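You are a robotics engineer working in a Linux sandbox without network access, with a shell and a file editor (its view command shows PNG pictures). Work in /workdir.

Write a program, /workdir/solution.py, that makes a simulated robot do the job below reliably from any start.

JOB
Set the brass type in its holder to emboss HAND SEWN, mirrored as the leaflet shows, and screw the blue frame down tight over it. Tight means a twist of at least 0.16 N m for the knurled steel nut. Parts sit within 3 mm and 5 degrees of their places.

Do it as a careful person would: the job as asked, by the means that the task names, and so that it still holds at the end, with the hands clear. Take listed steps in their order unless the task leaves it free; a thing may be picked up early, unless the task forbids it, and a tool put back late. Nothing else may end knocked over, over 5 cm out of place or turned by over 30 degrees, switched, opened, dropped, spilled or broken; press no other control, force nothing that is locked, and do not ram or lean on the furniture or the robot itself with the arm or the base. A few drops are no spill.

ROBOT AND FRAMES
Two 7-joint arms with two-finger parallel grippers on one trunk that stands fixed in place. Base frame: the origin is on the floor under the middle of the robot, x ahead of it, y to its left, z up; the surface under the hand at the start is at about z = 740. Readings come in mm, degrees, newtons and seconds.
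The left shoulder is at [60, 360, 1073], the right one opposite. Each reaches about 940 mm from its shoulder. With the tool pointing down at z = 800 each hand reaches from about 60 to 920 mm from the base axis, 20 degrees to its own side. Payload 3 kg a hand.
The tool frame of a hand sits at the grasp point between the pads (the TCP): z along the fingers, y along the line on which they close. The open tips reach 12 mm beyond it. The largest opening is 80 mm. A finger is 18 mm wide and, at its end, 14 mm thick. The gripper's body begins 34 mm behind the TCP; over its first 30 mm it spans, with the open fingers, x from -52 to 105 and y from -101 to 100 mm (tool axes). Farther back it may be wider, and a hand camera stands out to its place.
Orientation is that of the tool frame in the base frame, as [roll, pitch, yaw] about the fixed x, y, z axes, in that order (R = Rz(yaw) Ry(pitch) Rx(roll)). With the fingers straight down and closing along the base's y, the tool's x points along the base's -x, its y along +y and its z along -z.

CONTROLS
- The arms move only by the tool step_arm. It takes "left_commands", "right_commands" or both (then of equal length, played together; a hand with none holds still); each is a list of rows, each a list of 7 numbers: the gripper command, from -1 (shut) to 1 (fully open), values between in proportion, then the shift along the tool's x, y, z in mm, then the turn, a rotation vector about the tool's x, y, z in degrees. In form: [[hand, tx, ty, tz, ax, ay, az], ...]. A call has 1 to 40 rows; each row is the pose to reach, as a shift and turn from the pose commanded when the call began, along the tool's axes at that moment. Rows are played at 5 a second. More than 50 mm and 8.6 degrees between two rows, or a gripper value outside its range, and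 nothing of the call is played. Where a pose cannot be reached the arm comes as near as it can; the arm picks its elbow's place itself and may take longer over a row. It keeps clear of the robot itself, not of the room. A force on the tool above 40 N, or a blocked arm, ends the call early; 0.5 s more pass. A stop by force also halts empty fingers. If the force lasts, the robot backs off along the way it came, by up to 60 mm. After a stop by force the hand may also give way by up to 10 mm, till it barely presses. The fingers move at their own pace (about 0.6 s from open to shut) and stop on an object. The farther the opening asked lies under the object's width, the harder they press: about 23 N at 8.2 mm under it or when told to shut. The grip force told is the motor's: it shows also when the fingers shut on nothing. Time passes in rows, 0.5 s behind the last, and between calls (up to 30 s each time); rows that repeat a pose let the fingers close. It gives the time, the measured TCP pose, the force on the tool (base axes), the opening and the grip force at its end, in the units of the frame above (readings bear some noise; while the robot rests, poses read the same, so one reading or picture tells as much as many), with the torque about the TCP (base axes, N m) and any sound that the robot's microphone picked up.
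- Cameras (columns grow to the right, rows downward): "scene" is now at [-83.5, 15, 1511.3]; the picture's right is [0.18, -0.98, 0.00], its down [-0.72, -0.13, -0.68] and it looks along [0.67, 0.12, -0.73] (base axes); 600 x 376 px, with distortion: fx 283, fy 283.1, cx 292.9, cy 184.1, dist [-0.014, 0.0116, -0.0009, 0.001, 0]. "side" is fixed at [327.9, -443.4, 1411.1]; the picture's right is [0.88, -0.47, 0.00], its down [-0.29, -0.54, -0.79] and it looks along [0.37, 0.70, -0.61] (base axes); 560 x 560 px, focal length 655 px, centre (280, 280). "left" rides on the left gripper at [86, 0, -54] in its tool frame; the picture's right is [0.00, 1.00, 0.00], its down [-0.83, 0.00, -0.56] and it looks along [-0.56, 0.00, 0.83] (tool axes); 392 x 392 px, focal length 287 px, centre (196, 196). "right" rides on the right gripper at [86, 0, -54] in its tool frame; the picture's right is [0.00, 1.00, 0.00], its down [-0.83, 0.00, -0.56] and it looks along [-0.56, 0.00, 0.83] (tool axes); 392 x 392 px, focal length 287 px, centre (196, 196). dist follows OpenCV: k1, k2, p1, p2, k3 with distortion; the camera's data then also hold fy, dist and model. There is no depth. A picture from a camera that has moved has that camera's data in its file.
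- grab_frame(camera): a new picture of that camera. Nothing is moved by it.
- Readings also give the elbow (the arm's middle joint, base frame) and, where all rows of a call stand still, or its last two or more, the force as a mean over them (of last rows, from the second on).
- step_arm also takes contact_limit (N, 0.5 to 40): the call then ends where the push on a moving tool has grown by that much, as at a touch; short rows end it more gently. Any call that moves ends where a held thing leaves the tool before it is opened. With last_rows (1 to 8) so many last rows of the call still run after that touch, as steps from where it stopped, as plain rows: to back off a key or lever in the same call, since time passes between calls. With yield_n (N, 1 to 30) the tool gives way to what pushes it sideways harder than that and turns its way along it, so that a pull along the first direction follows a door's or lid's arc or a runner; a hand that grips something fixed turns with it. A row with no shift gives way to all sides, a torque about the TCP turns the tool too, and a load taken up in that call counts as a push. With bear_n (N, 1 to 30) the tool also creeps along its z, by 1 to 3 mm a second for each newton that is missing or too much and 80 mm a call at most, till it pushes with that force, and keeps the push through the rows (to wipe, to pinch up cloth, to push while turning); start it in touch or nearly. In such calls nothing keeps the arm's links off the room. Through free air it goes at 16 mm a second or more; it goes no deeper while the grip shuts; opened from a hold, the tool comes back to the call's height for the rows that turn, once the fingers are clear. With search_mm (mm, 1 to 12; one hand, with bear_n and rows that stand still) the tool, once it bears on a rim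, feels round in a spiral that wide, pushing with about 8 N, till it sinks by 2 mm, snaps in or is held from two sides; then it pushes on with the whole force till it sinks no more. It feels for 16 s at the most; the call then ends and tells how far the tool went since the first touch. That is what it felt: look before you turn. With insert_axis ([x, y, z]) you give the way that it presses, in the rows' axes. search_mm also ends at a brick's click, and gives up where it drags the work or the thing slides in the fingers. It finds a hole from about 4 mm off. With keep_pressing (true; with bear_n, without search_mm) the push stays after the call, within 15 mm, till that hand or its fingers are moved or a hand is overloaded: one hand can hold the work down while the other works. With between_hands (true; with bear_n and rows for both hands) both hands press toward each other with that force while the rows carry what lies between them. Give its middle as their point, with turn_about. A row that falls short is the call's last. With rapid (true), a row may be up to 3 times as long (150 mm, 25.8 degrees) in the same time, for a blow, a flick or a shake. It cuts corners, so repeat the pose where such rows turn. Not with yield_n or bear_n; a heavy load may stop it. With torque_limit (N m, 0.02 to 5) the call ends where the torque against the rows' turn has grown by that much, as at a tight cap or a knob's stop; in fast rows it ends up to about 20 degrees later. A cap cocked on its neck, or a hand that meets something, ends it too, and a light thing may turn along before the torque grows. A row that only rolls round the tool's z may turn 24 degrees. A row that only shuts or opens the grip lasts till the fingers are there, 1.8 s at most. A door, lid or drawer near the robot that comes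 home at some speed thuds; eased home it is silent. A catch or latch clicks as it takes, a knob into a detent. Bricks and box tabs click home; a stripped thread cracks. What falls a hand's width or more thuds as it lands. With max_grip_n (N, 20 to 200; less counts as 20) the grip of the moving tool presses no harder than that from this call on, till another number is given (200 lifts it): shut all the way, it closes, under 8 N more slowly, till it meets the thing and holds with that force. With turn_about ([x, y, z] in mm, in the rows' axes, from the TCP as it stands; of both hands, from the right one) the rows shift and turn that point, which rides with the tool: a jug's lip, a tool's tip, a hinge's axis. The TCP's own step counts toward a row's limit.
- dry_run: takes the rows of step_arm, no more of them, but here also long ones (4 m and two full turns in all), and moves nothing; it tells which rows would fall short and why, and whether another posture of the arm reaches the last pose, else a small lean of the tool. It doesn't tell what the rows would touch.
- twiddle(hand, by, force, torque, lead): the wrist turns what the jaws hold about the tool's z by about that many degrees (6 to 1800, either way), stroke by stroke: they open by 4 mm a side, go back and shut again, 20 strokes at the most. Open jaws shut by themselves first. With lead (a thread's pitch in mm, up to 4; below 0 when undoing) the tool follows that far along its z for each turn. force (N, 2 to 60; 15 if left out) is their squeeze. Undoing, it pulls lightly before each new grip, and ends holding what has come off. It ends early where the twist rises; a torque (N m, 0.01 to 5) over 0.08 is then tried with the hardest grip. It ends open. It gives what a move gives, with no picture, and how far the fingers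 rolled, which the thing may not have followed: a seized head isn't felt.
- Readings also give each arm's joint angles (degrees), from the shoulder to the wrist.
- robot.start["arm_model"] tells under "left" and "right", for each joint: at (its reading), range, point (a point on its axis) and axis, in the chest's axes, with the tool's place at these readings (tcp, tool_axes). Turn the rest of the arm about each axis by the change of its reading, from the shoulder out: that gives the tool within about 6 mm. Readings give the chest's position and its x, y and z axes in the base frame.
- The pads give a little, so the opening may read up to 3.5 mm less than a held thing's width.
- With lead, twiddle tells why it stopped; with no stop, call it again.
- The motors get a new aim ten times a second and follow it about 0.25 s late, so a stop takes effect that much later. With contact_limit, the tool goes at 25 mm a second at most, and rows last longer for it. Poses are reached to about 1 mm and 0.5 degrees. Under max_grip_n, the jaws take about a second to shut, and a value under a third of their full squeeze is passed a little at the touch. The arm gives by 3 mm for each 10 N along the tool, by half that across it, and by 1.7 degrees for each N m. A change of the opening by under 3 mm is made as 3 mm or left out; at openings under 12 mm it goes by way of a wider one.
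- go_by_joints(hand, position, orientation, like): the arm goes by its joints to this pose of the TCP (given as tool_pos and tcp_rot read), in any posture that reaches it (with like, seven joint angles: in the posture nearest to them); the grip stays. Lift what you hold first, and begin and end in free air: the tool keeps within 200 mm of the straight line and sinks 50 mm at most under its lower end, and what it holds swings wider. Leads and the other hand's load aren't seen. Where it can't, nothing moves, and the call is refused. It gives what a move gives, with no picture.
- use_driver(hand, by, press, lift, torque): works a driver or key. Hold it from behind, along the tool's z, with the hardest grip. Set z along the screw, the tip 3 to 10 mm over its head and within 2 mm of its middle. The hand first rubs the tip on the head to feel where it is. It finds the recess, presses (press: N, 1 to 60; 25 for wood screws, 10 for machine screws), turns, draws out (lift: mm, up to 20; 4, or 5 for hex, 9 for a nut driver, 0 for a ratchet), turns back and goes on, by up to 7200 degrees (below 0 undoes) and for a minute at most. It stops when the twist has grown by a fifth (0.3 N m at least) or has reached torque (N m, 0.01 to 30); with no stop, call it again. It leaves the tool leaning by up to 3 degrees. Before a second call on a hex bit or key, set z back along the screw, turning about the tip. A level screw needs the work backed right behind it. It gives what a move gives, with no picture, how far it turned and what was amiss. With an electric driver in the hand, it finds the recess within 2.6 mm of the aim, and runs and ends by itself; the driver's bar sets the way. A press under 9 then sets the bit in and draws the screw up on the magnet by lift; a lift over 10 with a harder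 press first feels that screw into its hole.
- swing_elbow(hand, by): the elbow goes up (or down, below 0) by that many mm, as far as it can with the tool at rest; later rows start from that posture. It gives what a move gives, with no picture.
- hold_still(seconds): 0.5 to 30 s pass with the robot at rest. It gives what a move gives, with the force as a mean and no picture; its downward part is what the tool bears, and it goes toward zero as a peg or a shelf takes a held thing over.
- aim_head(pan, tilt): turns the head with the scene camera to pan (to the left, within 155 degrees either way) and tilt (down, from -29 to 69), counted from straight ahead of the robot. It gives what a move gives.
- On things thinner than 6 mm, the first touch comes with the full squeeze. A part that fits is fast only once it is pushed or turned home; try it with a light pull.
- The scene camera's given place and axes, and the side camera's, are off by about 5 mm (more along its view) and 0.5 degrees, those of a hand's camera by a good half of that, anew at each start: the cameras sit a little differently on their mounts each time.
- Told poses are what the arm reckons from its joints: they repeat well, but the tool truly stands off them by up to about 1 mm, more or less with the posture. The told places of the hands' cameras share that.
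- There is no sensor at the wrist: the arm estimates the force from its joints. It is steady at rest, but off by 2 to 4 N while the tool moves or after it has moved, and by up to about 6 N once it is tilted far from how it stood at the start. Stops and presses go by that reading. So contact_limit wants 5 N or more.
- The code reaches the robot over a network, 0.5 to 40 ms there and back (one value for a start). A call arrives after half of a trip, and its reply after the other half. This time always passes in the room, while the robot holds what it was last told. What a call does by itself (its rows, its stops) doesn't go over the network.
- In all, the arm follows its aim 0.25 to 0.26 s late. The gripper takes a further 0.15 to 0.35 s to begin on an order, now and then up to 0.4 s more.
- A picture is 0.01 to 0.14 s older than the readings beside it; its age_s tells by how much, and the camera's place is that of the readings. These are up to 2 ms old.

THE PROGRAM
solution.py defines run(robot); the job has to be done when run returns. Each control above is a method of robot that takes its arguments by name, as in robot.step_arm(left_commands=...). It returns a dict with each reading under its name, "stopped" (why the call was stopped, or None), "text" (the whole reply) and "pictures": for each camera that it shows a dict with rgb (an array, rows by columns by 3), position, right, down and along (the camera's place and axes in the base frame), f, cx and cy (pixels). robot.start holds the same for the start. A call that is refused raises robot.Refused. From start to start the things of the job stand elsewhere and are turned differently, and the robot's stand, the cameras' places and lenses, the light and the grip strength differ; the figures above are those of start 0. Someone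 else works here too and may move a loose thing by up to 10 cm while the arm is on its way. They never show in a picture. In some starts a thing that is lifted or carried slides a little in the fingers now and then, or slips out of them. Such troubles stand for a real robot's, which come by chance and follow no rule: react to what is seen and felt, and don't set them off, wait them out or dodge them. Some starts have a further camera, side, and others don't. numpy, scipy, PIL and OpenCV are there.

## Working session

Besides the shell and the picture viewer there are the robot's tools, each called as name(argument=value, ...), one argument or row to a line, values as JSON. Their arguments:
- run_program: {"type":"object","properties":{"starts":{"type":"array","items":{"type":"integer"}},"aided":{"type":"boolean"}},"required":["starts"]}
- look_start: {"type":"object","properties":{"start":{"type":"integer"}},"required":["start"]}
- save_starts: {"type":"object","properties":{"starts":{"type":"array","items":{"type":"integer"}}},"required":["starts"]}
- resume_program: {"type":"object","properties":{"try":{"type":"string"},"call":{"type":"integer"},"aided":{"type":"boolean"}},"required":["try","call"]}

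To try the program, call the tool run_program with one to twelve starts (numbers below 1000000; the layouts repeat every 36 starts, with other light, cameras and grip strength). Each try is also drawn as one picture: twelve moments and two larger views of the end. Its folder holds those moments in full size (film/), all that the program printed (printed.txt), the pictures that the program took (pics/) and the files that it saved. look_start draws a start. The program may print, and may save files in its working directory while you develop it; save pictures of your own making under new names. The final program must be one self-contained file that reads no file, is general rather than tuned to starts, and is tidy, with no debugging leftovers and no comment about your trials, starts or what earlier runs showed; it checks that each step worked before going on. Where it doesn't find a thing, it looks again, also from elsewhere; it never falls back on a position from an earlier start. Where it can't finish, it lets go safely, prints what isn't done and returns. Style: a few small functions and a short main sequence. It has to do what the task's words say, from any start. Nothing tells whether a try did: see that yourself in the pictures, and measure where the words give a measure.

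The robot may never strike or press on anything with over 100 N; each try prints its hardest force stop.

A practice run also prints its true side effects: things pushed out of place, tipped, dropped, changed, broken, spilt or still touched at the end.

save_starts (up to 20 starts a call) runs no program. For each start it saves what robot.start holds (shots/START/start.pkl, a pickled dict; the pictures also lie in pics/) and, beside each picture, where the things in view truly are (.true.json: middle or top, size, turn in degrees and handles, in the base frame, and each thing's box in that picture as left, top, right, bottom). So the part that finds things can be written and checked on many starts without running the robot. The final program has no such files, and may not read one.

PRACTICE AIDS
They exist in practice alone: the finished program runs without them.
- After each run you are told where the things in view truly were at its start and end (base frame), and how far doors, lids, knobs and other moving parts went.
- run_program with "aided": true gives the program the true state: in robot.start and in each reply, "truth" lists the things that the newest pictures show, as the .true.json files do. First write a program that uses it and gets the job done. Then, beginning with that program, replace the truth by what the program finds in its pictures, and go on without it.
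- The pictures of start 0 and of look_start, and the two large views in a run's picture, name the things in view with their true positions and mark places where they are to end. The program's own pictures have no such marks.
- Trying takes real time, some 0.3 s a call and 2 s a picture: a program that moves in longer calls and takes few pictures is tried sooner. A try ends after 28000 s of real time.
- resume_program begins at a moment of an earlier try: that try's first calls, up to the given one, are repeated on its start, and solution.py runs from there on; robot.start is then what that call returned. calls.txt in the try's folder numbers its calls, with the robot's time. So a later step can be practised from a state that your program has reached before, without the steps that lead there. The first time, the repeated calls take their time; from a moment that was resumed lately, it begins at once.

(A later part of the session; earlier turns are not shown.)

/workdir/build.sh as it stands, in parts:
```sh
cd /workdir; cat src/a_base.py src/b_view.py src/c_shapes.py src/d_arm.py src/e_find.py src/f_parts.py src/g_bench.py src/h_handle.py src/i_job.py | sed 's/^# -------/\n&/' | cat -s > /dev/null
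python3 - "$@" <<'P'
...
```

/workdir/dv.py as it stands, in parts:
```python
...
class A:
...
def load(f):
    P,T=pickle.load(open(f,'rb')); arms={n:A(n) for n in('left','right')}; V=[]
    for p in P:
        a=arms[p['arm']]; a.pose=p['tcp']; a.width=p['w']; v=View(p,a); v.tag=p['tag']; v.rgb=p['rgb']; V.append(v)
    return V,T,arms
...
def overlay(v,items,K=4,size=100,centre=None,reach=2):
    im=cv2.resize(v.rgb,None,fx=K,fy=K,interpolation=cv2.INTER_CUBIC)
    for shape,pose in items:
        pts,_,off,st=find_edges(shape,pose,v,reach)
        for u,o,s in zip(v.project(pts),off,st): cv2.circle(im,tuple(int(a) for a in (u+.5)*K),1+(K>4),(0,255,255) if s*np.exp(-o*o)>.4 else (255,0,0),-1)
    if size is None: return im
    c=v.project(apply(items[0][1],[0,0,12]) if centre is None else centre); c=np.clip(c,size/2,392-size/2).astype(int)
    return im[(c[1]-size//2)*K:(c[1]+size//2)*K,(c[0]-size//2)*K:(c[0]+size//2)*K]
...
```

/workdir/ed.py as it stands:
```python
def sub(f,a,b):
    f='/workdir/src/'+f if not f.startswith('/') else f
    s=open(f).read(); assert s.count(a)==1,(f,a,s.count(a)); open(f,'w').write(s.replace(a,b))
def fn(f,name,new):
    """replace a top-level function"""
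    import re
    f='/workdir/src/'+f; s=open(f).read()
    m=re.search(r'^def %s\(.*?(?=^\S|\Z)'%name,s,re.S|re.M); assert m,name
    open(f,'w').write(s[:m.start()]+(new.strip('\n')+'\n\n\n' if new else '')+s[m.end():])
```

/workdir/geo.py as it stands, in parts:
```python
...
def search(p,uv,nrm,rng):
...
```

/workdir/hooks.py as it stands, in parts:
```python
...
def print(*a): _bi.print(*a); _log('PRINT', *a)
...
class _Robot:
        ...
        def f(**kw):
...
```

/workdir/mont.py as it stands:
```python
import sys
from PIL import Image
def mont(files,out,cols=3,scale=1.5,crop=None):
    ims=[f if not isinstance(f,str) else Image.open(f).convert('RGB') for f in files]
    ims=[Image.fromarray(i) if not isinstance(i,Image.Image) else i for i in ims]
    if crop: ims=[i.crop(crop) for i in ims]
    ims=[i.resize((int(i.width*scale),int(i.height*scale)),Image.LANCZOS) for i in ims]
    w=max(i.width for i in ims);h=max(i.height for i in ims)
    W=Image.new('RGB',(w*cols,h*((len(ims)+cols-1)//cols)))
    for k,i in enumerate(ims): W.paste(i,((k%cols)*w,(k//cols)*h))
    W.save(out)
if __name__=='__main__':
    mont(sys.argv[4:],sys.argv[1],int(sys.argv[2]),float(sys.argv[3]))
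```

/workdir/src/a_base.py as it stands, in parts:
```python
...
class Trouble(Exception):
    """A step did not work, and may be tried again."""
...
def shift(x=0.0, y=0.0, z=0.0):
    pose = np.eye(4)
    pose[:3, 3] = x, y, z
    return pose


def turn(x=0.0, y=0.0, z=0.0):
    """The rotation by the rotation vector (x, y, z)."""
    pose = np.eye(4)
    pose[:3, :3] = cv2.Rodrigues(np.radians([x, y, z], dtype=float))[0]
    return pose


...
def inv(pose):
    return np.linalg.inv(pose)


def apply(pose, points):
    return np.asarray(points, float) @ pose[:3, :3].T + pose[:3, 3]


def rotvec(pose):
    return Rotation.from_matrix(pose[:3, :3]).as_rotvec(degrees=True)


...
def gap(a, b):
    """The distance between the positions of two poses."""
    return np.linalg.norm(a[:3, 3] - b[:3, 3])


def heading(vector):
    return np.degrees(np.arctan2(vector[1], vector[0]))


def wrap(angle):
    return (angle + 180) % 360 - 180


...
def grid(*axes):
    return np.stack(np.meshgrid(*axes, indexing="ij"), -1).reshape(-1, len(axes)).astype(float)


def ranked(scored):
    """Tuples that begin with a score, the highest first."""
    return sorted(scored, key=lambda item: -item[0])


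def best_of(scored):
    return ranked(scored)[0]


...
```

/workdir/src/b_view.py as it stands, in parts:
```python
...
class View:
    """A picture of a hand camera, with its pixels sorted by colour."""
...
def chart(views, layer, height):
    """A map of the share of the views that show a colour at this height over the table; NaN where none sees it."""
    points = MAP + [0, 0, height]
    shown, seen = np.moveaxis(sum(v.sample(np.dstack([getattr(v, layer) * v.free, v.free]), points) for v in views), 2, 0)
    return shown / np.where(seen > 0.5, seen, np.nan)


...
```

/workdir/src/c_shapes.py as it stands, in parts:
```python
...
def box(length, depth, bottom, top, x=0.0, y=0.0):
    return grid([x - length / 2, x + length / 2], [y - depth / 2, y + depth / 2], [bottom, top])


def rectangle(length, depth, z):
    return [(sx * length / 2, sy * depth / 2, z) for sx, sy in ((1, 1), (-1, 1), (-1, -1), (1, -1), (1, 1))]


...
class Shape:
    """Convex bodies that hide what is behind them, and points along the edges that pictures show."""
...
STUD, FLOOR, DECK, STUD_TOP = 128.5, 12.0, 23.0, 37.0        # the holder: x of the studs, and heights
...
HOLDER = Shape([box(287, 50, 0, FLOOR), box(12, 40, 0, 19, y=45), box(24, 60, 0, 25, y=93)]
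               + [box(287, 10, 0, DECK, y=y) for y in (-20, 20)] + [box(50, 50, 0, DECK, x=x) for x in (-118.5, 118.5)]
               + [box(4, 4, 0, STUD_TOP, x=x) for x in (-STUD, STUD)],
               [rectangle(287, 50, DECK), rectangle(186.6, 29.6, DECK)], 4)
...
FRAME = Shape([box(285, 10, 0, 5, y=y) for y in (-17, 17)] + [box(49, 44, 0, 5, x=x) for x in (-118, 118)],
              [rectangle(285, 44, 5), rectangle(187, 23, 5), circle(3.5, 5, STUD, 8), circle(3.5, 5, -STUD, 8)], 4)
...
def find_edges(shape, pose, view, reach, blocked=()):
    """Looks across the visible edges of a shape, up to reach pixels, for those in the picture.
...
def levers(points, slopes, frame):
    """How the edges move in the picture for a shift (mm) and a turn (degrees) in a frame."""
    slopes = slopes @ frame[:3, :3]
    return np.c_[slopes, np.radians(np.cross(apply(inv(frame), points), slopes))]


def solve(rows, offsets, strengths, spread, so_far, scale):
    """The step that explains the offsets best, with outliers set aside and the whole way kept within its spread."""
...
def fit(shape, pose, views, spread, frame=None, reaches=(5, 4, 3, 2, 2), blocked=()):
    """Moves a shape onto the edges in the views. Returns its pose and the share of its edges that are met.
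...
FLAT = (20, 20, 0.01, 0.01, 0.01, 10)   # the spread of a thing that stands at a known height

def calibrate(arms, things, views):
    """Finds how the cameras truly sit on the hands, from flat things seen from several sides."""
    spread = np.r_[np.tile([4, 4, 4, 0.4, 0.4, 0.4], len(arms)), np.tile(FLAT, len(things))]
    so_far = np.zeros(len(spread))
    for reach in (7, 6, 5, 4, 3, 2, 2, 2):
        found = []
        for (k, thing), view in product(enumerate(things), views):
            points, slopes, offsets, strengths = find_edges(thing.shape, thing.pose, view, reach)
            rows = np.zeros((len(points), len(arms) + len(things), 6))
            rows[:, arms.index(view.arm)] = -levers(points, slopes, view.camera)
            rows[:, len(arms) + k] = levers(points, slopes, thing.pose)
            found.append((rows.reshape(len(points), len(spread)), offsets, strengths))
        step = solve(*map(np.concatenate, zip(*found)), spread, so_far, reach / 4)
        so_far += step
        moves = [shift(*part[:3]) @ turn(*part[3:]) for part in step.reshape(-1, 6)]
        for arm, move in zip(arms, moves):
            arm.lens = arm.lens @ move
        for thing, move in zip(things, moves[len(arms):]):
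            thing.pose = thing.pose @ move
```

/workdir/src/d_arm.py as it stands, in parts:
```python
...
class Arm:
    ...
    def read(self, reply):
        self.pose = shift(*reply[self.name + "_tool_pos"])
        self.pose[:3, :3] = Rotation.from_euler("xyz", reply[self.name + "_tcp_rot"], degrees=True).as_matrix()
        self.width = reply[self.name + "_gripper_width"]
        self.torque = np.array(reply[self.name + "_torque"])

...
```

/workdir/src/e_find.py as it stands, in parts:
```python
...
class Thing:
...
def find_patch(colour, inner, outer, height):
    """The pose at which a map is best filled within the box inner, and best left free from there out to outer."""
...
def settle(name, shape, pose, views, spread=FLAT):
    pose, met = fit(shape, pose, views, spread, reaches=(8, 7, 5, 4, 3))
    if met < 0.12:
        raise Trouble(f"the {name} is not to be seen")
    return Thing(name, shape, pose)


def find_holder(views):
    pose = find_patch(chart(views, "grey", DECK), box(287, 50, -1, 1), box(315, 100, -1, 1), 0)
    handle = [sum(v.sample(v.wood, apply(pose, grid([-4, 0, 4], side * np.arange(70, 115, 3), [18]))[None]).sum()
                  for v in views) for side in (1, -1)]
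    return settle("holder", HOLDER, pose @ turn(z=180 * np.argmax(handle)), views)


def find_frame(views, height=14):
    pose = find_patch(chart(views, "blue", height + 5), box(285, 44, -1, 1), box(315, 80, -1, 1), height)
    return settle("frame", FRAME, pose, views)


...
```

```bash
cd /workdir && export OMP_NUM_THREADS=1 OPENBLAS_NUM_THREADS=1 && cat > t9.py <<'P'
from dv import *
import zlib,re
for d in sys.argv[1:]:
    st=pickle.loads(zlib.decompress(open(d+'/state1.z','rb').read())); H=st['bench']['holder']['_thing'][2]; F=st['bench']['frame']['_thing'][2]
    P=pickle.load(open(d+'/pics.pkl','rb')); T=[t for p in P[:11] for t in p['truth']]
    h=[t for t in T if 'holder' in t['name']][0]; f=[t for t in T if 'clamp frame' in t['name']][0]
    L=open(d+'/log.txt').read()
    g=lambda n:re.search(n+r' -> \w+<\[(.*?)\] y(\S+)',L).groups()
    print(d[-8:],'H',(apply(H,[0,47.3,0])[:2]-h['centre'][:2]).round(1),'%.1f'%wrap(heading(H[:,0])-h['yaw']),'F',(F[:2,3]-f['centre'][:2]).round(1),'%.1f'%((heading(F[:,0])-f['yaw']+90)%180-90),
      'L',st['arms'][0]['lens'][:3,3].round(1),rotvec(st['arms'][0]['lens']).round(2),'R',st['arms'][1]['lens'][:3,3].round(1),rotvec(st['arms'][1]['lens']).round(2))
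P
python3 t9.py runs/019_* runs/020_*
```

```text
start101 H [-0.8 -0.3] -0.2 F [ 0.8 -0.2] 0.5 L [ 0.5 -0.9  1.8] [-0.16 -0.06 -0.01] R [ 0.5 -3.   4.4] [ 0.21 -0.04  0.28]
_start72 H [-0.2 -0.3] 0.0 F [-0.5  0.1] 0.0 L [ 1.7  0.7 -1.5] [ 0.21 -0.07 -0.07] R [-4.5 -0.  -7.8] [ 0.03  0.34 -0.32]
_start76 H [0.5 0.8] 0.2 F [0.1 0.5] -0.1 L [ 0.1  3.  -0.6] [ 0.25 -0.16  0.05] R [-0.8 -1.6 -1.5] [0.08 0.1  0.01]
_start77 H [1.  1.1] 0.0 F [0.7 0.9] 0.1 L [-0.1 -1.7 -4.9] [-0.19 -0.25 -0.12] R [ 1.  -1.8  2.9] [-0.04 -0.15  0.46]
_start84 H [ 0.1 -0.7] 0.4 F [-0.  -0.9] 0.3 L [ 0.2 -2.5  2.2] [-0.18  0.14 -0.18] R [ 1.4 -2.3 -1.5] [-0.1  -0.12 -0.08]
_start92 H [1.2 1.4] 0.4 F [0.9 1.4] 0.1 L [-0.7  1.4  2.4] [ 0.24 -0.08 -0.1 ] R [ 2.  -0.5 -0. ] [ 0.09 -0.12 -0.11]
start108 H [ 0.3 -2. ] 0.0 F [ 0.1 -1.7] 0.0 L [1.5 1.  3.9] [ 0.23 -0.24  0.03] R [-1.1 -2.5 -0.2] [ 0.29  0.18 -0.09]
start112 H [-12.4  -0.1] 1.0 F [-1.8  0.3] -0.3 L [9.4 2.  2.3] [ 0.96 -1.83 -0.38] R [ 2.2 -0.4 -1.1] [-0.39 -0.04 -0.23]
start113 H [-4.6 -1. ] 0.3 F [-4.4 -1.9] 0.4 L [-0.8 -5.8  3.3] [-0.69  0.08 -0.31] R [-1.1 -6.3 -1. ] [-0.82 -0.01  0.02]
start114 H [1.1 1.8] 0.5 F [2.  1.8] 0.1 L [-0.8 -0.7  0.8] [ 0.2  -0.28 -0.11] R [ 2.1 -1.6  3.2] [ 0.    0.13 -0.2 ]
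start117 H [-10.1  -0.3] -0.3 F [ 0.  -0.2] -0.3 L [-2.7 -1.3 -2. ] [-0.31  0.2  -0.12] R [ 1.2 -5.2 -7.1] [-0.48  0.06  0.08]
start125 H [-13.3   0.3] 0.4 F [-0.9  0.4] 0.6 L [-2.3 -0.6 -2.6] [ 0.08 -0.01 -0.15] R [ 2.  -1.4 -3.2] [-0.33  0.06 -0.11]
start128 H [ 0.5 -0.5] 0.5 F [ 0.1 -0.3] 0.1 L [-0.  -0.4 -5.7] [-0.01  0.2   0.04] R [-1.1  1.  -2.5] [-0.11 -0.04  0.14]
start129 H [-0.5  0.3] -0.3 F [-0.1 -0.1] 0.1 L [-2.7  0.1 -0.9] [-0.33 -0.11  0.02] R [-1.4 -1.9  1.8] [-0.13 -0.12  0.04]
start130 H [-3.3 -3.5] 0.6 F [-3.6 -3.4] 0.2 L [-4.4 -3.6 -4.4] [-0.56 -0.14 -0.23] R [-5.5 -2.7 -0.3] [-0.33  0.14  0.  ]
start134 H [-0.2 -0.8] -0.3 F [-0.1 -0.1] 0.1 L [-0.9  0.8  3.7] [-0.09 -0.35  0.11] R [ 1.3 -0.9 -3.3] [ 0.03 -0.16 -0.2 ]
start138 H [ 0.  -0.4] 0.3 F [-0.2 -1. ] 0.1 L [-1.2 -0.1  1.4] [-0.08  0.45 -0.37] R [ 1.3 -0.8 -1.4] [ 0.1  -0.24 -0.1 ]
start141 H [-0.7  0.5] 0.4 F [-0.2  0.9] 0.0 L [-0.6 -0.9  0.5] [0.04 0.14 0.03] R [-0.7  1.8  0.6] [0.09 0.04 0.04]
```

```bash
cd /workdir && export OMP_NUM_THREADS=1 OPENBLAS_NUM_THREADS=1 && cat > t10.py <<'P'
from dv import *
import zlib
def survey_views(d,n=11):
    P=pickle.load(open(d+'/pics.pkl','rb')); arms={k:A(k) for k in('left','right')}; V=[]
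    for p in P[:n]:
        p['rgb']=cv2.imdecode(p['rgb'],1); a=arms[p['arm']]; a.pose=p['tcp']; a.width=p['w']; v=View(p,a); v.rgb=p['rgb']; v.p=p; V.append(v)
    return V,[arms['left'],arms['right']]
if __name__=='__main__':
  ims=[]
  for s,ks in ((117,(4,7,9)),(130,(8,9,10))):
    d=f'runs/020_start{s}'; V,arms=survey_views(d)
    st=pickle.loads(zlib.decompress(open(d+'/state1.z','rb').read())); H=st['bench']['holder']['_thing'][2]; F=st['bench']['frame']['_thing'][2]
    for a,x in zip(arms,st['arms']): a.lens=x['lens']
    for k in ks: ims.append(overlay(V[k],[(HOLDER,H),(FRAME,F)],K=2,size=None))
  mont(ims,'m.png',3,0.8)
P
python3 t10.py
```

```text
(no output)
```

View /workdir/m.png

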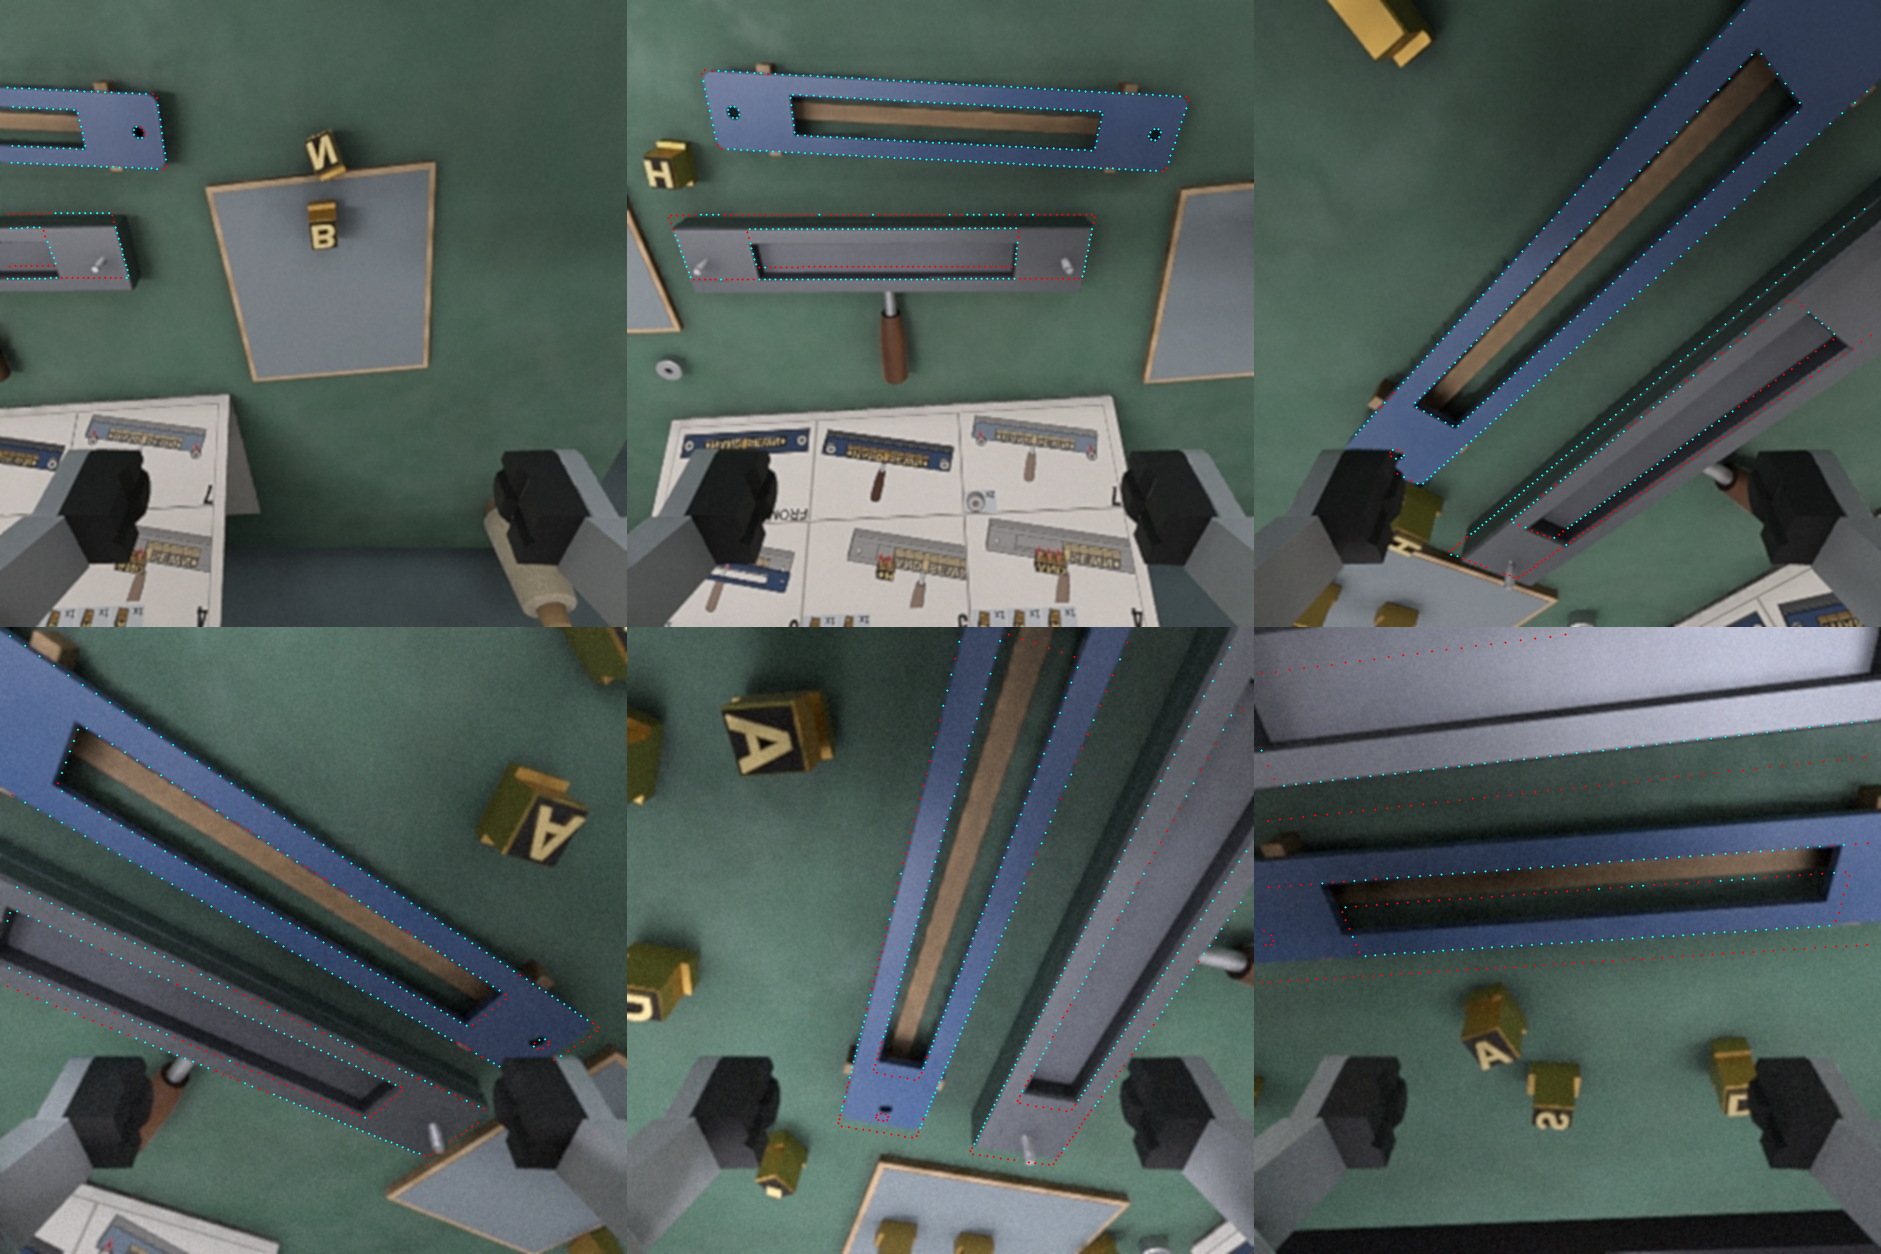

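```bash
cd /workdir && export OMP_NUM_THREADS=1 OPENBLAS_NUM_THREADS=1 && python3 - <<'P'
from ed import *
fn('c_shapes.py','calibrate','''def seek(shape, pose, views):
    """Fits a long, flat thing from several starts, so as not to be taken in by parallel edges. Returns its match and pose."""
    starts = [pose @ shift(x, y) for x, y in grid([-5, 5], np.arange(-16, 17, 4))]
    return best_of(fit(shape, start, views, FLAT, reaches=(7, 5, 3, 2))[::-1] for start in starts)


def calibrate(arms, things, views):
    """Finds how the cameras truly sit on the hands, from flat things seen from several sides."""
    spread = np.r_[np.tile([4, 4, 4, 0.4, 0.4, 0.4], len(arms)), np.tile(FLAT, len(things))]
    so_far = np.zeros(len(spread))
    for apart, reach in [(True, 3)] + [(False, reach) for reach in (4, 3, 2, 2, 2)]:
        found = []
        for (k, thing), view in product(enumerate(things), views):
            seen = seek(thing.shape, thing.pose, [view])[1] if apart else thing.pose
            points, slopes, offsets, strengths = find_edges(thing.shape, seen, view, reach)
            offsets += np.sum(slopes * (points - apply(thing.pose @ inv(seen), points)), 1)
            rows = np.zeros((len(points), len(arms) + len(things), 6))
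            rows[:, arms.index(view.arm)] = -levers(points, slopes, view.camera)
            rows[:, len(arms) + k] = levers(points, slopes, thing.pose)
            found.append((rows.reshape(len(points), len(spread)), offsets, strengths))
        step = solve(*map(np.concatenate, zip(*found)), spread, so_far, 3 if apart else reach / 4)
        so_far += step
        moves = [shift(*part[:3]) @ turn(*part[3:]) for part in step.reshape(-1, 6)]
        for arm, move in zip(arms, moves):
            arm.lens = arm.lens @ move
        for thing, move in zip(things, moves[len(arms):]):
            thing.pose = thing.pose @ move
''')
fn('e_find.py','settle','''def settle(name, shape, pose, views):
    met, pose = seek(shape, pose, views)
    if met < 0.12:
        raise Trouble(f"the {name} is not to be seen")
    return Thing(name, shape, pose)
''')
P
cat > t11.py <<'P'
from t10 import *
def met(t,V): return [round(fit(t.shape,t.pose,[v],[.001]*6,reaches=(2,))[1]*10) for v in V]
for d in sys.argv[1:]:
    V,arms=survey_views(d); t0=time.time()
    T=[t for v in V for t in v.p['truth']]
    h=[t for t in T if 'holder' in t['name']][0]; f=[t for t in T if 'clamp frame' in t['name']][0]
    F=find_frame(V[:8]); H=find_holder(V[:8]); h0=(apply(H.pose,[0,47.3,0])[:2]-h['centre'][:2]).round(1)
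    calibrate(arms,[H,F],V)
    print(d[-3:],h0,'H',(apply(H.pose,[0,47.3,0])[:2]-h['centre'][:2]).round(1),'%.1f'%wrap(heading(H.pose[:,0])-h['yaw']),'F',(F.pose[:2,3]-f['centre'][:2]).round(1),
      'L',arms[0].lens[:3,3].round(1),rotvec(arms[0].lens).round(1),'R',arms[1].lens[:3,3].round(1),rotvec(arms[1].lens).round(1),''.join(map(str,met(H,V))),''.join(map(str,met(F,V))),'%.0fs'%(time.time()-t0),flush=True)
P
(python3 t11.py runs/020_start1[0-2]* > /tmp/a.txt &  python3 t11.py runs/020_start1[34]* runs/019_* > /tmp/b.txt; wait); cat /tmp/a.txt /tmp/b.txt
```

```text
108 [-8.  -1.3] H [-10.8  -1. ] 1.0 F [ 0.1 -1.8] L [1.5 1.  3.7] [ 0.2 -0.2  0.1] R [-0.8 -3.5  0. ] [ 0.1  0.1 -0.1] 44106555442 88707879989 5s
112 [-5.1 -2.2] H [-11.1  -2.1] 0.2 F [ 0.6 -1. ] L [-1.4 -3.5  2.7] [-0.2 -0.4 -0.4] R [0.4 2.5 0.3] [-0.3  0.  -0.3] 67640575740 98970789989 5s
113 [-4.9 -1.5] H [-0.2  0.9] 0.2 F [-0.6  0.6] L [1.3 0.5 5.1] [-0.3  0.1 -0.1] R [ -2.6   0.6 -11.4] [-0.1 -0.3 -0. ] 96790068698 89970096979 4s
114 [2.7 4.3] H [1.1 1.8] 0.5 F [2.  1.8] L [-0.8 -0.7  0.9] [ 0.2 -0.3 -0.1] R [ 2.1 -1.5  3.1] [ 0.   0.1 -0.2] 96008659577 89004888988 4s
117 [-0.6  2. ] H [ 0.2 -0.4] -0.1 F [-0.  -0.4] L [-2.5 -1.2 -1.5] [-0.3  0.1 -0.2] R [ 0.3 -1.7 -7.4] [ 0.   0.1 -0. ] 85709558779 99008999999 4s
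125 [-1.8 -3.6] H [-13.3   0.3] 0.4 F [-0.9  0.4] L [-2.3 -0.6 -2.6] [ 0.1 -0.  -0.2] R [ 2.  -1.4 -3.2] [-0.3  0.1 -0.1] 67654466570 98850799989 4s
128 [-1.7 -0.6] H [ 0.5 -0.4] 0.5 F [ 0.1 -0.3] L [-0.1 -0.4 -5.7] [-0.   0.2  0. ] R [-1.1  0.7 -2.5] [-0.2 -0.   0.1] 74450759890 99700898989 4s
129 [-2.   4.2] H [-0.5  0.3] -0.3 F [-0.1 -0.1] L [-2.7  0.1 -1. ] [-0.3 -0.1  0. ] R [-1.3 -2.1  1.7] [-0.2 -0.1  0. ] 95507769798 88003898989 4s
130 [-2.3  1.2] H [ 0.8 -0.9] 0.4 F [ 0.4 -0.5] L [-2.4  3.  -2.3] [-0.1 -0.1 -0. ] R [-2.6  0.7  2. ] [-0.3  0.1  0. ] 95580069579 99860087888 4s
134 [-0.2 -0.2] H [-0.2 -0.8] -0.3 F [-0.1 -0.1] L [-0.9  0.8  3.7] [-0.1 -0.3  0.1] R [ 1.3 -0.9 -3.3] [ 0.  -0.2 -0.2] 96690069589 89960087888 4s
138 [ 1.5 -0.1] H [ 0.  -0.4] 0.3 F [-0.2 -1. ] L [-1.2 -0.1  1.4] [-0.1  0.5 -0.4] R [ 1.3 -0.7 -1.4] [ 0.1 -0.2 -0.1] 95690069688 89860097978 4s
141 [-1.1  0.8] H [-0.7  0.5] 0.3 F [-0.2  0.9] L [-0.6 -0.9  0.5] [0.  0.1 0. ] R [-0.8  1.8  0.6] [0.1 0.  0. ] 08400570888 99006789899 4s
101 [-3.1  0.7] H [-11.5  -1.7] 0.8 F [ 0.8 -0.3] L [ 0.6 -0.9  1.7] [-0.1 -0.1 -0. ] R [ 0.8 -9.6  6. ] [-0.9 -0.1  0.1] 55250365540 88820699989 4s
t72 [-0.  -1.1] H [-0.2 -0.3] 0.0 F [-0.5  0.1] L [ 1.7  0.7 -1.5] [ 0.2 -0.1 -0.1] R [-4.5 -0.  -7.8] [ 0.   0.3 -0.3] 76208558789 98607889989 4s
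t76 [0.1 1.6] H [0.5 0.9] 0.2 F [0.1 0.5] L [ 0.1  3.  -0.6] [ 0.2 -0.2  0. ] R [-0.8 -1.6 -1.5] [0.1 0.1 0. ] 75470659699 98870789979 4s
t77 [1.4 2.7] H [1.  1.1] 0.0 F [0.7 0.9] L [-0.1 -1.8 -4.9] [-0.2 -0.3 -0.1] R [ 1.  -1.8  2.9] [-0.  -0.2  0.5] 95680069698 89960097879 4s
t84 [ 1.9 -1.4] H [ 0.1 -0.7] 0.4 F [-0.  -0.9] L [ 0.2 -2.5  2.2] [-0.2  0.1 -0.2] R [ 1.4 -2.3 -1.5] [-0.1 -0.1 -0.1] 94570268479 97700079888 4s
t92 [-9.3  1. ] H [1.2 1.4] 0.4 F [0.9 1.4] L [-0.7  1.4  2.4] [ 0.2 -0.1 -0.1] R [ 2.  -0.5 -0. ] [ 0.1 -0.1 -0.1] 86560458890 99800899989 4s
```

```bash
cd /workdir && export OMP_NUM_THREADS=1 OPENBLAS_NUM_THREADS=1 && cat > t11.py <<'P'
from t10 import *
H2=Shape(HOLDER.bodies,[rectangle(287, 50, DECK), rectangle(186.6, 29.6, DECK),rectangle(184.5,27.6,FLOOR)],4)
def margin(shape,pose,V):
    r=ranked(fit(shape, pose@shift(x,y), V, FLAT, reaches=(7, 5, 3, 2))[::-1] for x,y in grid([-5,5],np.arange(-16,17,4)))
    o=[m for m,p in r if gap(p,r[0][1])>3]
    return r[0][1],'%.2f/%.2f'%(r[0][0],o[0])
for d in sys.argv[1:]:
    V,arms=survey_views(d); t0=time.time()
    T=[t for v in V for t in v.p['truth']]
    h=[t for t in T if 'holder' in t['name']][0]; f=[t for t in T if 'clamp frame' in t['name']][0]
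    F=find_frame(V[:8]); calibrate(arms,[F],V)
    H=find_holder(V); e=lambda p:(apply(p,[0,47.3,0])[:2]-h['centre'][:2]).round(1)
    p0=find_patch(chart(V, "grey", DECK), box(287, 50, -1, 1), box(315, 100, -1, 1), 0); p0=p0 if p0[:3,0]@H.pose[:3,0]>0 else p0@turn(z=180)
    p1,m1=margin(HOLDER,p0,V); p2,m2=margin(H2,p0,V)
    print(d[-3:],e(p0),'H',e(p1),m1,e(p2),m2,'F',(F.pose[:2,3]-f['centre'][:2]).round(1),
      'L',arms[0].lens[:3,3].round(1),'R',arms[1].lens[:3,3].round(1),flush=True)
P
(python3 t11.py runs/020_start1[0-2]* > /tmp/a.txt &  python3 t11.py runs/020_start1[34]* runs/019_* > /tmp/b.txt; wait); cat /tmp/a.txt /tmp/b.txt
```

```text
108 [1.3 1.3] H [ 0.3 -1.8] 0.63/0.57 [ 0.4 -1.9] 0.68/0.52 F [ 0.1 -1.7] L [1.4 1.2 3.5] R [-1.5 -2.3  0.1]
112 [-1.  -2.1] H [ 1.4 -0.8] 0.64/0.57 [ 1.5 -0.7] 0.68/0.51 F [ 0.6 -0.9] L [-1.5 -3.5  2.9] R [0.1 3.8 0.1]
113 [0.3 0. ] H [-0.   1.3] 0.44/0.36 [0.  1.4] 0.46/0.33 F [-0.6  0.6] L [1.2 1.  4.6] R [ 6.9  1.1 20.3]
114 [0.3 3.3] H [1.2 1.8] 0.61/0.46 [1.8 1.8] 0.60/0.40 F [2.  1.6] L [-1.  -0.6  0.2] R [ 1.7 -0.4  3.2]
117 [-2.7 -1. ] H [ 0.3 -0.3] 0.64/0.45 [ 0.4 -0.3] 0.65/0.38 F [-0.  -0.4] L [-2.6 -1.  -1.9] R [ 0.1 -1.5 -7.2]
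125 [-1.7  1.3] H [-13.3   0.5] 0.61/0.51 [-0.2  0.2] 0.62/0.57 F [-0.9  0.5] L [-2.5 -0.5 -2.7] R [ 2.1 -0.  -3.6]
128 [ 0.3 -2.7] H [ 0.7 -0.2] 0.63/0.52 [ 0.8 -0.3] 0.66/0.47 F [ 0.1 -0.1] L [-0.3 -0.2 -6.3] R [-1.2  1.  -2.3]
129 [-3.   1.9] H [-0.4  0.3] 0.70/0.47 [-0.3  0.3] 0.72/0.43 F [-0.1 -0.1] L [-2.8  0.2 -1.4] R [-1.6 -0.2  1.9]
130 [ 0.3 -3. ] H [ 1.  -0.9] 0.68/0.46 [ 1.  -0.9] 0.66/0.39 F [ 0.4 -0.6] L [-2.6  3.2 -2.8] R [-2.5  2.5  1.8]
134 [ 0.3 -1.7] H [-0.1 -1. ] 0.67/0.44 [-0. -1.] 0.65/0.38 F [-0.1 -0.3] L [-1.1  1.   3. ] R [ 0.4  0.1 -3.1]
138 [ 0.3 -3.7] H [ 0.  -0.5] 0.63/0.43 [ 0.1 -0.5] 0.65/0.39 F [-0.2 -1.1] L [-1.2  0.   0.9] R [ 1.   0.1 -1.3]
141 [-0.2  0.3] H [-0.7  0.6] 0.80/0.53 [-0.8  0.6] 0.70/0.45 F [-0.2  0.9] L [-0.6 -0.9  0.4] R [-0.8  2.3  0.2]
101 [-3.3  1. ] H [-0.7 -0.3] 0.54/0.52 [ 0.6 -0.2] 0.55/0.47 F [ 0.8 -0.2] L [ 0.6 -0.9  1.9] R [ 0.6 -3.1  4.4]
t72 [1.3 1.3] H [-0.1 -0.1] 0.69/0.52 [-0.1 -0.2] 0.72/0.47 F [-0.5  0.2] L [ 1.6  0.9 -1.9] R [-4.4  0.  -7.4]
t76 [-1.   2.9] H [0.6 0.8] 0.67/0.54 [0.7 0.8] 0.69/0.50 F [0.1 0.5] L [ 0.1  3.1 -1. ] R [-1.1 -1.2 -1.5]
t77 [0.3 0. ] H [1.1 1.3] 0.64/0.48 [1.2 1.3] 0.68/0.41 F [0.6 1.2] L [-0.5 -1.4 -5.9] R [ 1.  -0.8  3.1]
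t84 [1.3 2. ] H [ 0.2 -0.6] 0.61/0.41 [ 0.2 -0.5] 0.59/0.36 F [-0. -1.] L [-0.3 -2.   1.6] R [ 0.8 -0.5 -1.1]
t92 [ 0.3 -2.7] H [1.4 1.3] 0.72/0.55 [1.5 1.2] 0.75/0.50 F [0.9 1.3] L [-0.8  1.6  2. ] R [ 1.8 -0.2  0. ]
```

```bash
cd /workdir && export OMP_NUM_THREADS=1 OPENBLAS_NUM_THREADS=1 && python3 - <<'P'
from t10 import *
for s in (113,130,108):
  V,arms=survey_views(f'runs/020_start{s}')
  F=find_frame(V[:8]); print(s,F.pose[:3,3])
  for v in V:
    m,p=seek(FRAME,F.pose,[v]); print('  ',v.arm.name[0],'%.2f'%m,len(find_edges(FRAME,p,v,2)[0]),(inv(F.pose)@p)[:2,3],'%.1f'%rotvec(inv(F.pose)@p)[2])
P
```

```text
113 [512.22  98.75 754.  ]
   r 0.64 66 [ -9.39 -10.52] -0.3
   r 0.71 286 [-0.25  0.88] -0.3
   r 0.77 97 [-1.58  0.81] -0.3
   r 0.66 18 [-1.17  6.79] -0.5
   l 0.00 0 [ -5. -16.] 0.0
   l 0.00 0 [ -5. -16.] 0.0
   l 0.93 177 [ 1.17 -1.43] -0.5
   l 0.71 46 [ 0.88 -3.15] -0.2
   l 0.81 239 [-1.65  1.38] -0.2
   l 0.76 228 [-1.66  0.04] -0.4
   l 0.76 217 [1.8  4.71] -0.3
130 [512.19 101.57 754.  ]
   r 0.88 122 [0.18 0.13] -0.1
   r 0.89 286 [0.38 0.1 ] 0.1
   r 0.86 97 [ 0.16 -0.16] 0.0
   r 0.62 12 [-0.65 -0.12] 0.0
   l 0.00 0 [ -5. -16.] 0.0
   l 0.00 0 [ -5. -16.] 0.0
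   l 0.89 182 [-0.97 -1.79] 0.0
   l 0.79 52 [-1.34  1.63] 0.2
   l 0.54 241 [ 4.82 -1.36] -0.1
   l 0.51 227 [-5.44  4.5 ] 0.2
   l 0.58 218 [2.45 6.41] -0.0
108 [623.3  234.47 754.  ]
   r 0.82 172 [-0.69  0.55] -0.6
   r 0.80 247 [-0.22  3.01] -0.6
   r 0.70 15 [-1.4   1.75] 0.1
   r 0.00 0 [ -5. -16.] -0.0
   l 0.77 38 [ 1.27 -4.9 ] -0.6
   l 0.76 113 [ 1.57 -1.61] -0.5
   l 0.75 286 [ 0.55 -1.48] -0.5
   l 0.89 275 [ 0.23 -5.02] -0.5
   l 0.74 237 [-1.51 -4.03] -0.5
   l 0.78 237 [ 1.76 -5.31] -0.3
   l 0.77 226 [-2.68 -3.58] -0.5
```

```bash
cd /workdir && grep -B9 -A3 "passed its limit" runs/020_start114/log.txt | head -14 | cut -c1-210; grep "inspect\|find_block ->\|find_leaflet ->" runs/020_start114/log.txt | cut -c1-90 | awk '{$2="";print}' | paste -sd' ' | fold -w 200 | head -20; echo; grep -B7 -m2 PRINT runs/020_start134/log.txt | cut -c1-210
```

```text
 233.0 #169   pic 56
 235.1 #170   . l 8  [ 399.9  601.3 1000.2] F [-0.1  1.3 -0.8] Tz -0.07 w 79.8 0.1 j [  0 -20 -35 148 -15  50 -49]  
 235.1 #171   pic 57
 237.5 #172   . l 9  [399.2 360.3 998.6] F [-0.4  0.8 -0.9] Tz -0.03 w 79.8 0.0 j [ 10 -33 -11 161  -8  51 -19]  
 237.5 #173   pic 58
 239.6 #174   . l 8  [ 600.4  359.6 1000.7] F [-0.4  0.1  0.3] Tz -0.05 w 79.8 0.0 j [ 13   4 -13 125   1  52 -26]  
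 239.6 #175   pic 59
 239.6 #175   inspect  block [ 617.5 -212.5  740. ]
 242.9 #176    . l 10  [ 399.1  539.5 1039.8] F [ 0.3  0.1 -0.9] Tz -0.19 w 79.8 0.1 j [ -3 -29 -24 150 -13  57 -17]  
 244.9 #178    . r 14  [ 537.2 -374.   930.7] F [-1.3  0.9  0.9] Tz -0.15 w 80.1 0.1 j [ 24   1 -25 141   0  38 -10] stopped in row 8 (right hand): the force on the tool passed its limit at 75 N (the readings a
 244.9 #178  PRINT Trying again: the right arm did not get where it should: stopped in row 8 (right hand): the force on the tool passed its limit at 75 N (the readings are from after the stop); the commanded po
 244.9 #178  recover  the right arm did not get where it should: stopped in row 8 (right hand): the force on the tool passed its limit at 75 N (the readings are from after the stop); the commanded pose is now t
 245.8 #179   . r 2  [ 537.4 -373.5  930.8] F [-1.2  1.3  0.8] Tz -0.09 w 80.1 0.2 j [ 24   1 -25 141   0  38 -10]  
 247.3 #180   . r 5  [ 537.2 -373.7  975.2] F [-0.8  0.8  0.3] Tz -0.06 w 80.1 0.0 j [ 23  -5 -25 139  -3  46  -7]  
21.7  find_leaflet -> leaflet<[794.8 147.5 0. ] y-86.8 t0.0> 33.9  inspect block [447.5 640. 740. ] 43.6  find_block -> diamond<[454.6 643.7 -0.2] y117.3 t0.0> 43.6  inspect block [590. 580. 740.] 48.
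6  find_block -> N<[586.8 579.7 7.9] y35.4 t0.0> 48.6  inspect block [535. 527.5 740. ] 53.2  find_block -> B<[533.4 527.8 7.9] y-94.6 t0.0> 53.2  inspect block [737.5 482.5 740. ] 58.5  find_block ->
 N<[739. 482.6 -0.2] y93.4 t0.0> 58.5  inspect block [382.5 440. 740. ] 64.3  find_block -> S<[382. 436.6 -0.1] y-60.1 t0.0> 64.3  inspect block [405. 392.5 740. ] 69.2  find_block -> blank<[407.1 388
.7 -0.1] y35.0 t0.0> 69.2  inspect block [400. 260. 740.] 74.1  find_block -> H<[404.9 259.3 -0.2] y160.4 t0.0> 74.1  inspect block [677.5 107.5 740. ] 80.2  find_block -> unread<[671.1 95.8 15.7] y15
4.1 t100.6> 80.2  inspect block [467.5 62.5 740. ] 85.2  find_block -> E<[473.7 59.6 -0.1] y20.8 t0.0> 85.2  inspect nut [742.5 50. 740. ] 90.9  inspect block [547.5 -2.5 740. ] 95.1  find_block -> M<
[547.5 -4. 7.8] y-91.2 t0.0> 95.1  inspect block [605. -2.5 740. ] 99.7  find_block -> T<[607.5 -4. 7.8] y-91.2 t0.0> 99.7  inspect nut [735. -50. 740.] 110.5  inspect block [452.5 -57.5 740. ] 114.5 
 find_block -> diamond<[453.8 -56.9 -0.1] y155.5 t0.0> 114.5  inspect block [ 450. -125. 740.] 119.3  find_block -> A<[ 455.1 -124.5 -0.1] y-19.8 t0.0> 119.3  inspect block [ 617.5 -212.5 740. ] 205.1
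  inspect block [405. 140. 740.] 212.3  find_block -> D<[407.6 141.1 -0.2] y-32.3 t0.0> 239.6  inspect block [ 617.5 -212.5 740. ] 269.5  inspect block [ 617.5 -212.5 740. ] 299.9  inspect block [600.
 617.5 740. ] 305.3  inspect block [ 617.5 -212.5 740. ]

 247.7 #187   . l 8  [ 399.7  480.2 1000.3] F [ 0.9 -0.1 -1.3] Tz 0.02 w 79.9 0.1 j [-20 -28   0 158   0  50 -69]  
 247.7 #188   pic 67
 250.0 #189   . l 9  [ 400.1  239.1 1000.6] F [ 0.5  0.7 -0.7] Tz 0.07 w 79.9 0.0 j [ -2 -30  22 158  14  51 -41]  
 250.0 #190   pic 68
 252.1 #191   . l 8  [600.6 240.3 999.9] F [ 0.6 -0.5 -0.4] Tz 0.03 w 79.9 0.1 j [ -9   6  22 123  -3  52 -36]  
 252.1 #192   pic 69
 252.1 #192   inspect  block [947.5 577.5 740. ]
 252.1 #192  PRINT Trying again: a place is out of reach for the cameras
--
 258.4 #195    . l 12  [ 400.8  540.8 1041.1] F [ 1.6 -0.9 -0.4] Tz -0.01 w 79.9 0.1 j [-31 -26   3 150   1  57 -29]  
 261.1 #197    . r 11  [ 653.4 -389.9  835.5] F [-1.7 -1.3  1.1] Tz 0.15 w 79.9 0.0 j [ 119  -55 -116  113  -62   56   34]  
 261.1 #198    pic 70
 262.9 #199    . r 6  [ 584.  -339.6  836.8] F [-2.3  0.4 -0.8] Tz 0.03 w 79.9 0.0 j [ 114  -49 -113  127  -64   51   44]  
 262.9 #200    pic 71
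 262.9 #200    find_block [ 617.5 -365.   740. ] ( )
 267.0 #201   . r 14  [597.2  57.1 976.6] F [-0.9  0.9 -2.1] Tz 0.16 w 79.9 0.0 j [164 -74 -91  88 -74  90  50]  
 267.0 #201  PRINT Trying again: the right arm did not get where it should: None
```

```bash
cd /workdir && python3 - <<'P'
import re,glob,numpy as np
for d in sorted(glob.glob('runs/019_*')+glob.glob('runs/020_*')):
    o=[]
    for a in 'lr':
        J=np.array([[float(x) for x in m.split()] for m in re.findall(r'\. '+a+r' \d+ .* j \[(.*?)\]',open(d+'/log.txt').read())])
        o.append('%s j1 %4d..%4d j3 %4d..%4d j5 %4d..%4d j7 %4d..%4d'%(a,*[f(J[:,k]) for k in (0,2,4,6) for f in (np.min,np.max)]))
    print(d[-3:],' | '.join(o))
P
grep " r [0-9]* " runs/020_start134/log.txt | sed 's/F \[.* j / /' | awk '{$2="";$3="";print}' | sed -n '1,40p' | cut -c1-80 | paste - - | column -t -s$'\t'
```

```text
101 l j1  -38..  40 j3  -21..  44 j5  -50..  22 j7 -162.. 106 | r j1  -10..  26 j3  -19..  25 j5  -11..   6 j7  -20..  53
t72 l j1  -63..  25 j3  -12..  56 j5  -62..  56 j7 -161.. 102 | r j1  -64..  69 j3  -46..  52 j5  -51..  21 j7 -173..  68
t76 l j1  -38..  41 j3  -24..  41 j5  -40..  76 j7 -170..  82 | r j1   -5..  39 j3  -29..  19 j5  -16..   7 j7  -18..  52
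t77 l j1  -76..  62 j3  -20..  57 j5  -65..  76 j7 -154.. 107 | r j1   -4..  66 j3  -43..  28 j5  -28..  21 j7 -173..  52
t84 l j1  -58..  61 j3  -33..  57 j5  -55..  35 j7 -174..  90 | r j1   -1..  66 j3  -43..  26 j5  -29..  44 j7 -169..  52
t92 l j1  -22..  65 j3  -27..  40 j5  -29..  31 j7 -135..  66 | r j1   -1..  36 j3  -29..  15 j5  -17..   9 j7  -16..  52
108 l j1  -63..  28 j3  -15..  59 j5  -62..  23 j7 -164.. 110 | r j1   -2..  53 j3  -38..  13 j5  -23..  27 j7 -117..  68
112 l j1  -30..  15 j3  -13..  58 j5  -41..  25 j7 -130..  78 | r j1   -3..  39 j3  -29..  12 j5  -16..   3 j7  -17..  52
113 l j1 -143..  15 j3  -11.. 119 j5  -56.. 110 j7 -206..  72 | r j1   -3..  36 j3  -27..  15 j5  -15..  10 j7  -17..  52
114 l j1  -40..  54 j3  -35..  46 j5  -62..  30 j7 -139..  69 | r j1    1..  56 j3  -43..  12 j5  -27..  21 j7  -40..  52
117 l j1  -47..  50 j3  -15..  51 j5  -37..  12 j7 -130.. 111 | r j1   -1..  40 j3  -29..  11 j5  -17..   8 j7  -16..  52
125 l j1  -33..  44 j3  -14..  45 j5  -43..   5 j7 -131.. 105 | r j1   -7..  37 j3  -27..  14 j5  -16..   6 j7  -19..  52
128 l j1  -36.. 106 j3  -50..  68 j5  -54..  30 j7 -145.. 119 | r j1    3.. 120 j3 -136..  12 j5  -44..  66 j7 -158..  72
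129 l j1 -106..  85 j3  -53.. 117 j5 -154..  62 j7 -159.. 115 | r j1    2..  70 j3  -45..  24 j5  -29..  29 j7 -177..  52
130 l j1  -73..  27 j3  -12.. 116 j5  -45..  24 j7 -128.. 108 | r j1    3..  40 j3  -34..  11 j5  -20..  16 j7  -14..  52
134 l j1  -31..  32 j3  -17..  46 j5  -33..  14 j7 -132..  70 | r j1    0.. 164 j3 -116..  14 j5  -74..  82 j7 -130..  52
138 l j1 -112..  32 j3  -15.. 146 j5 -131..  70 j7 -177.. 120 | r j1   -1.. 164 j3 -132..  38 j5  -86..  31 j7 -190..  52
141 l j1 -148..  78 j3  -41.. 148 j5  -62..  62 j7 -160.. 106 | r j1  -24.. 114 j3 -143..  52 j5  -44..  99 j7 -166..  52bash: column: command not found
```

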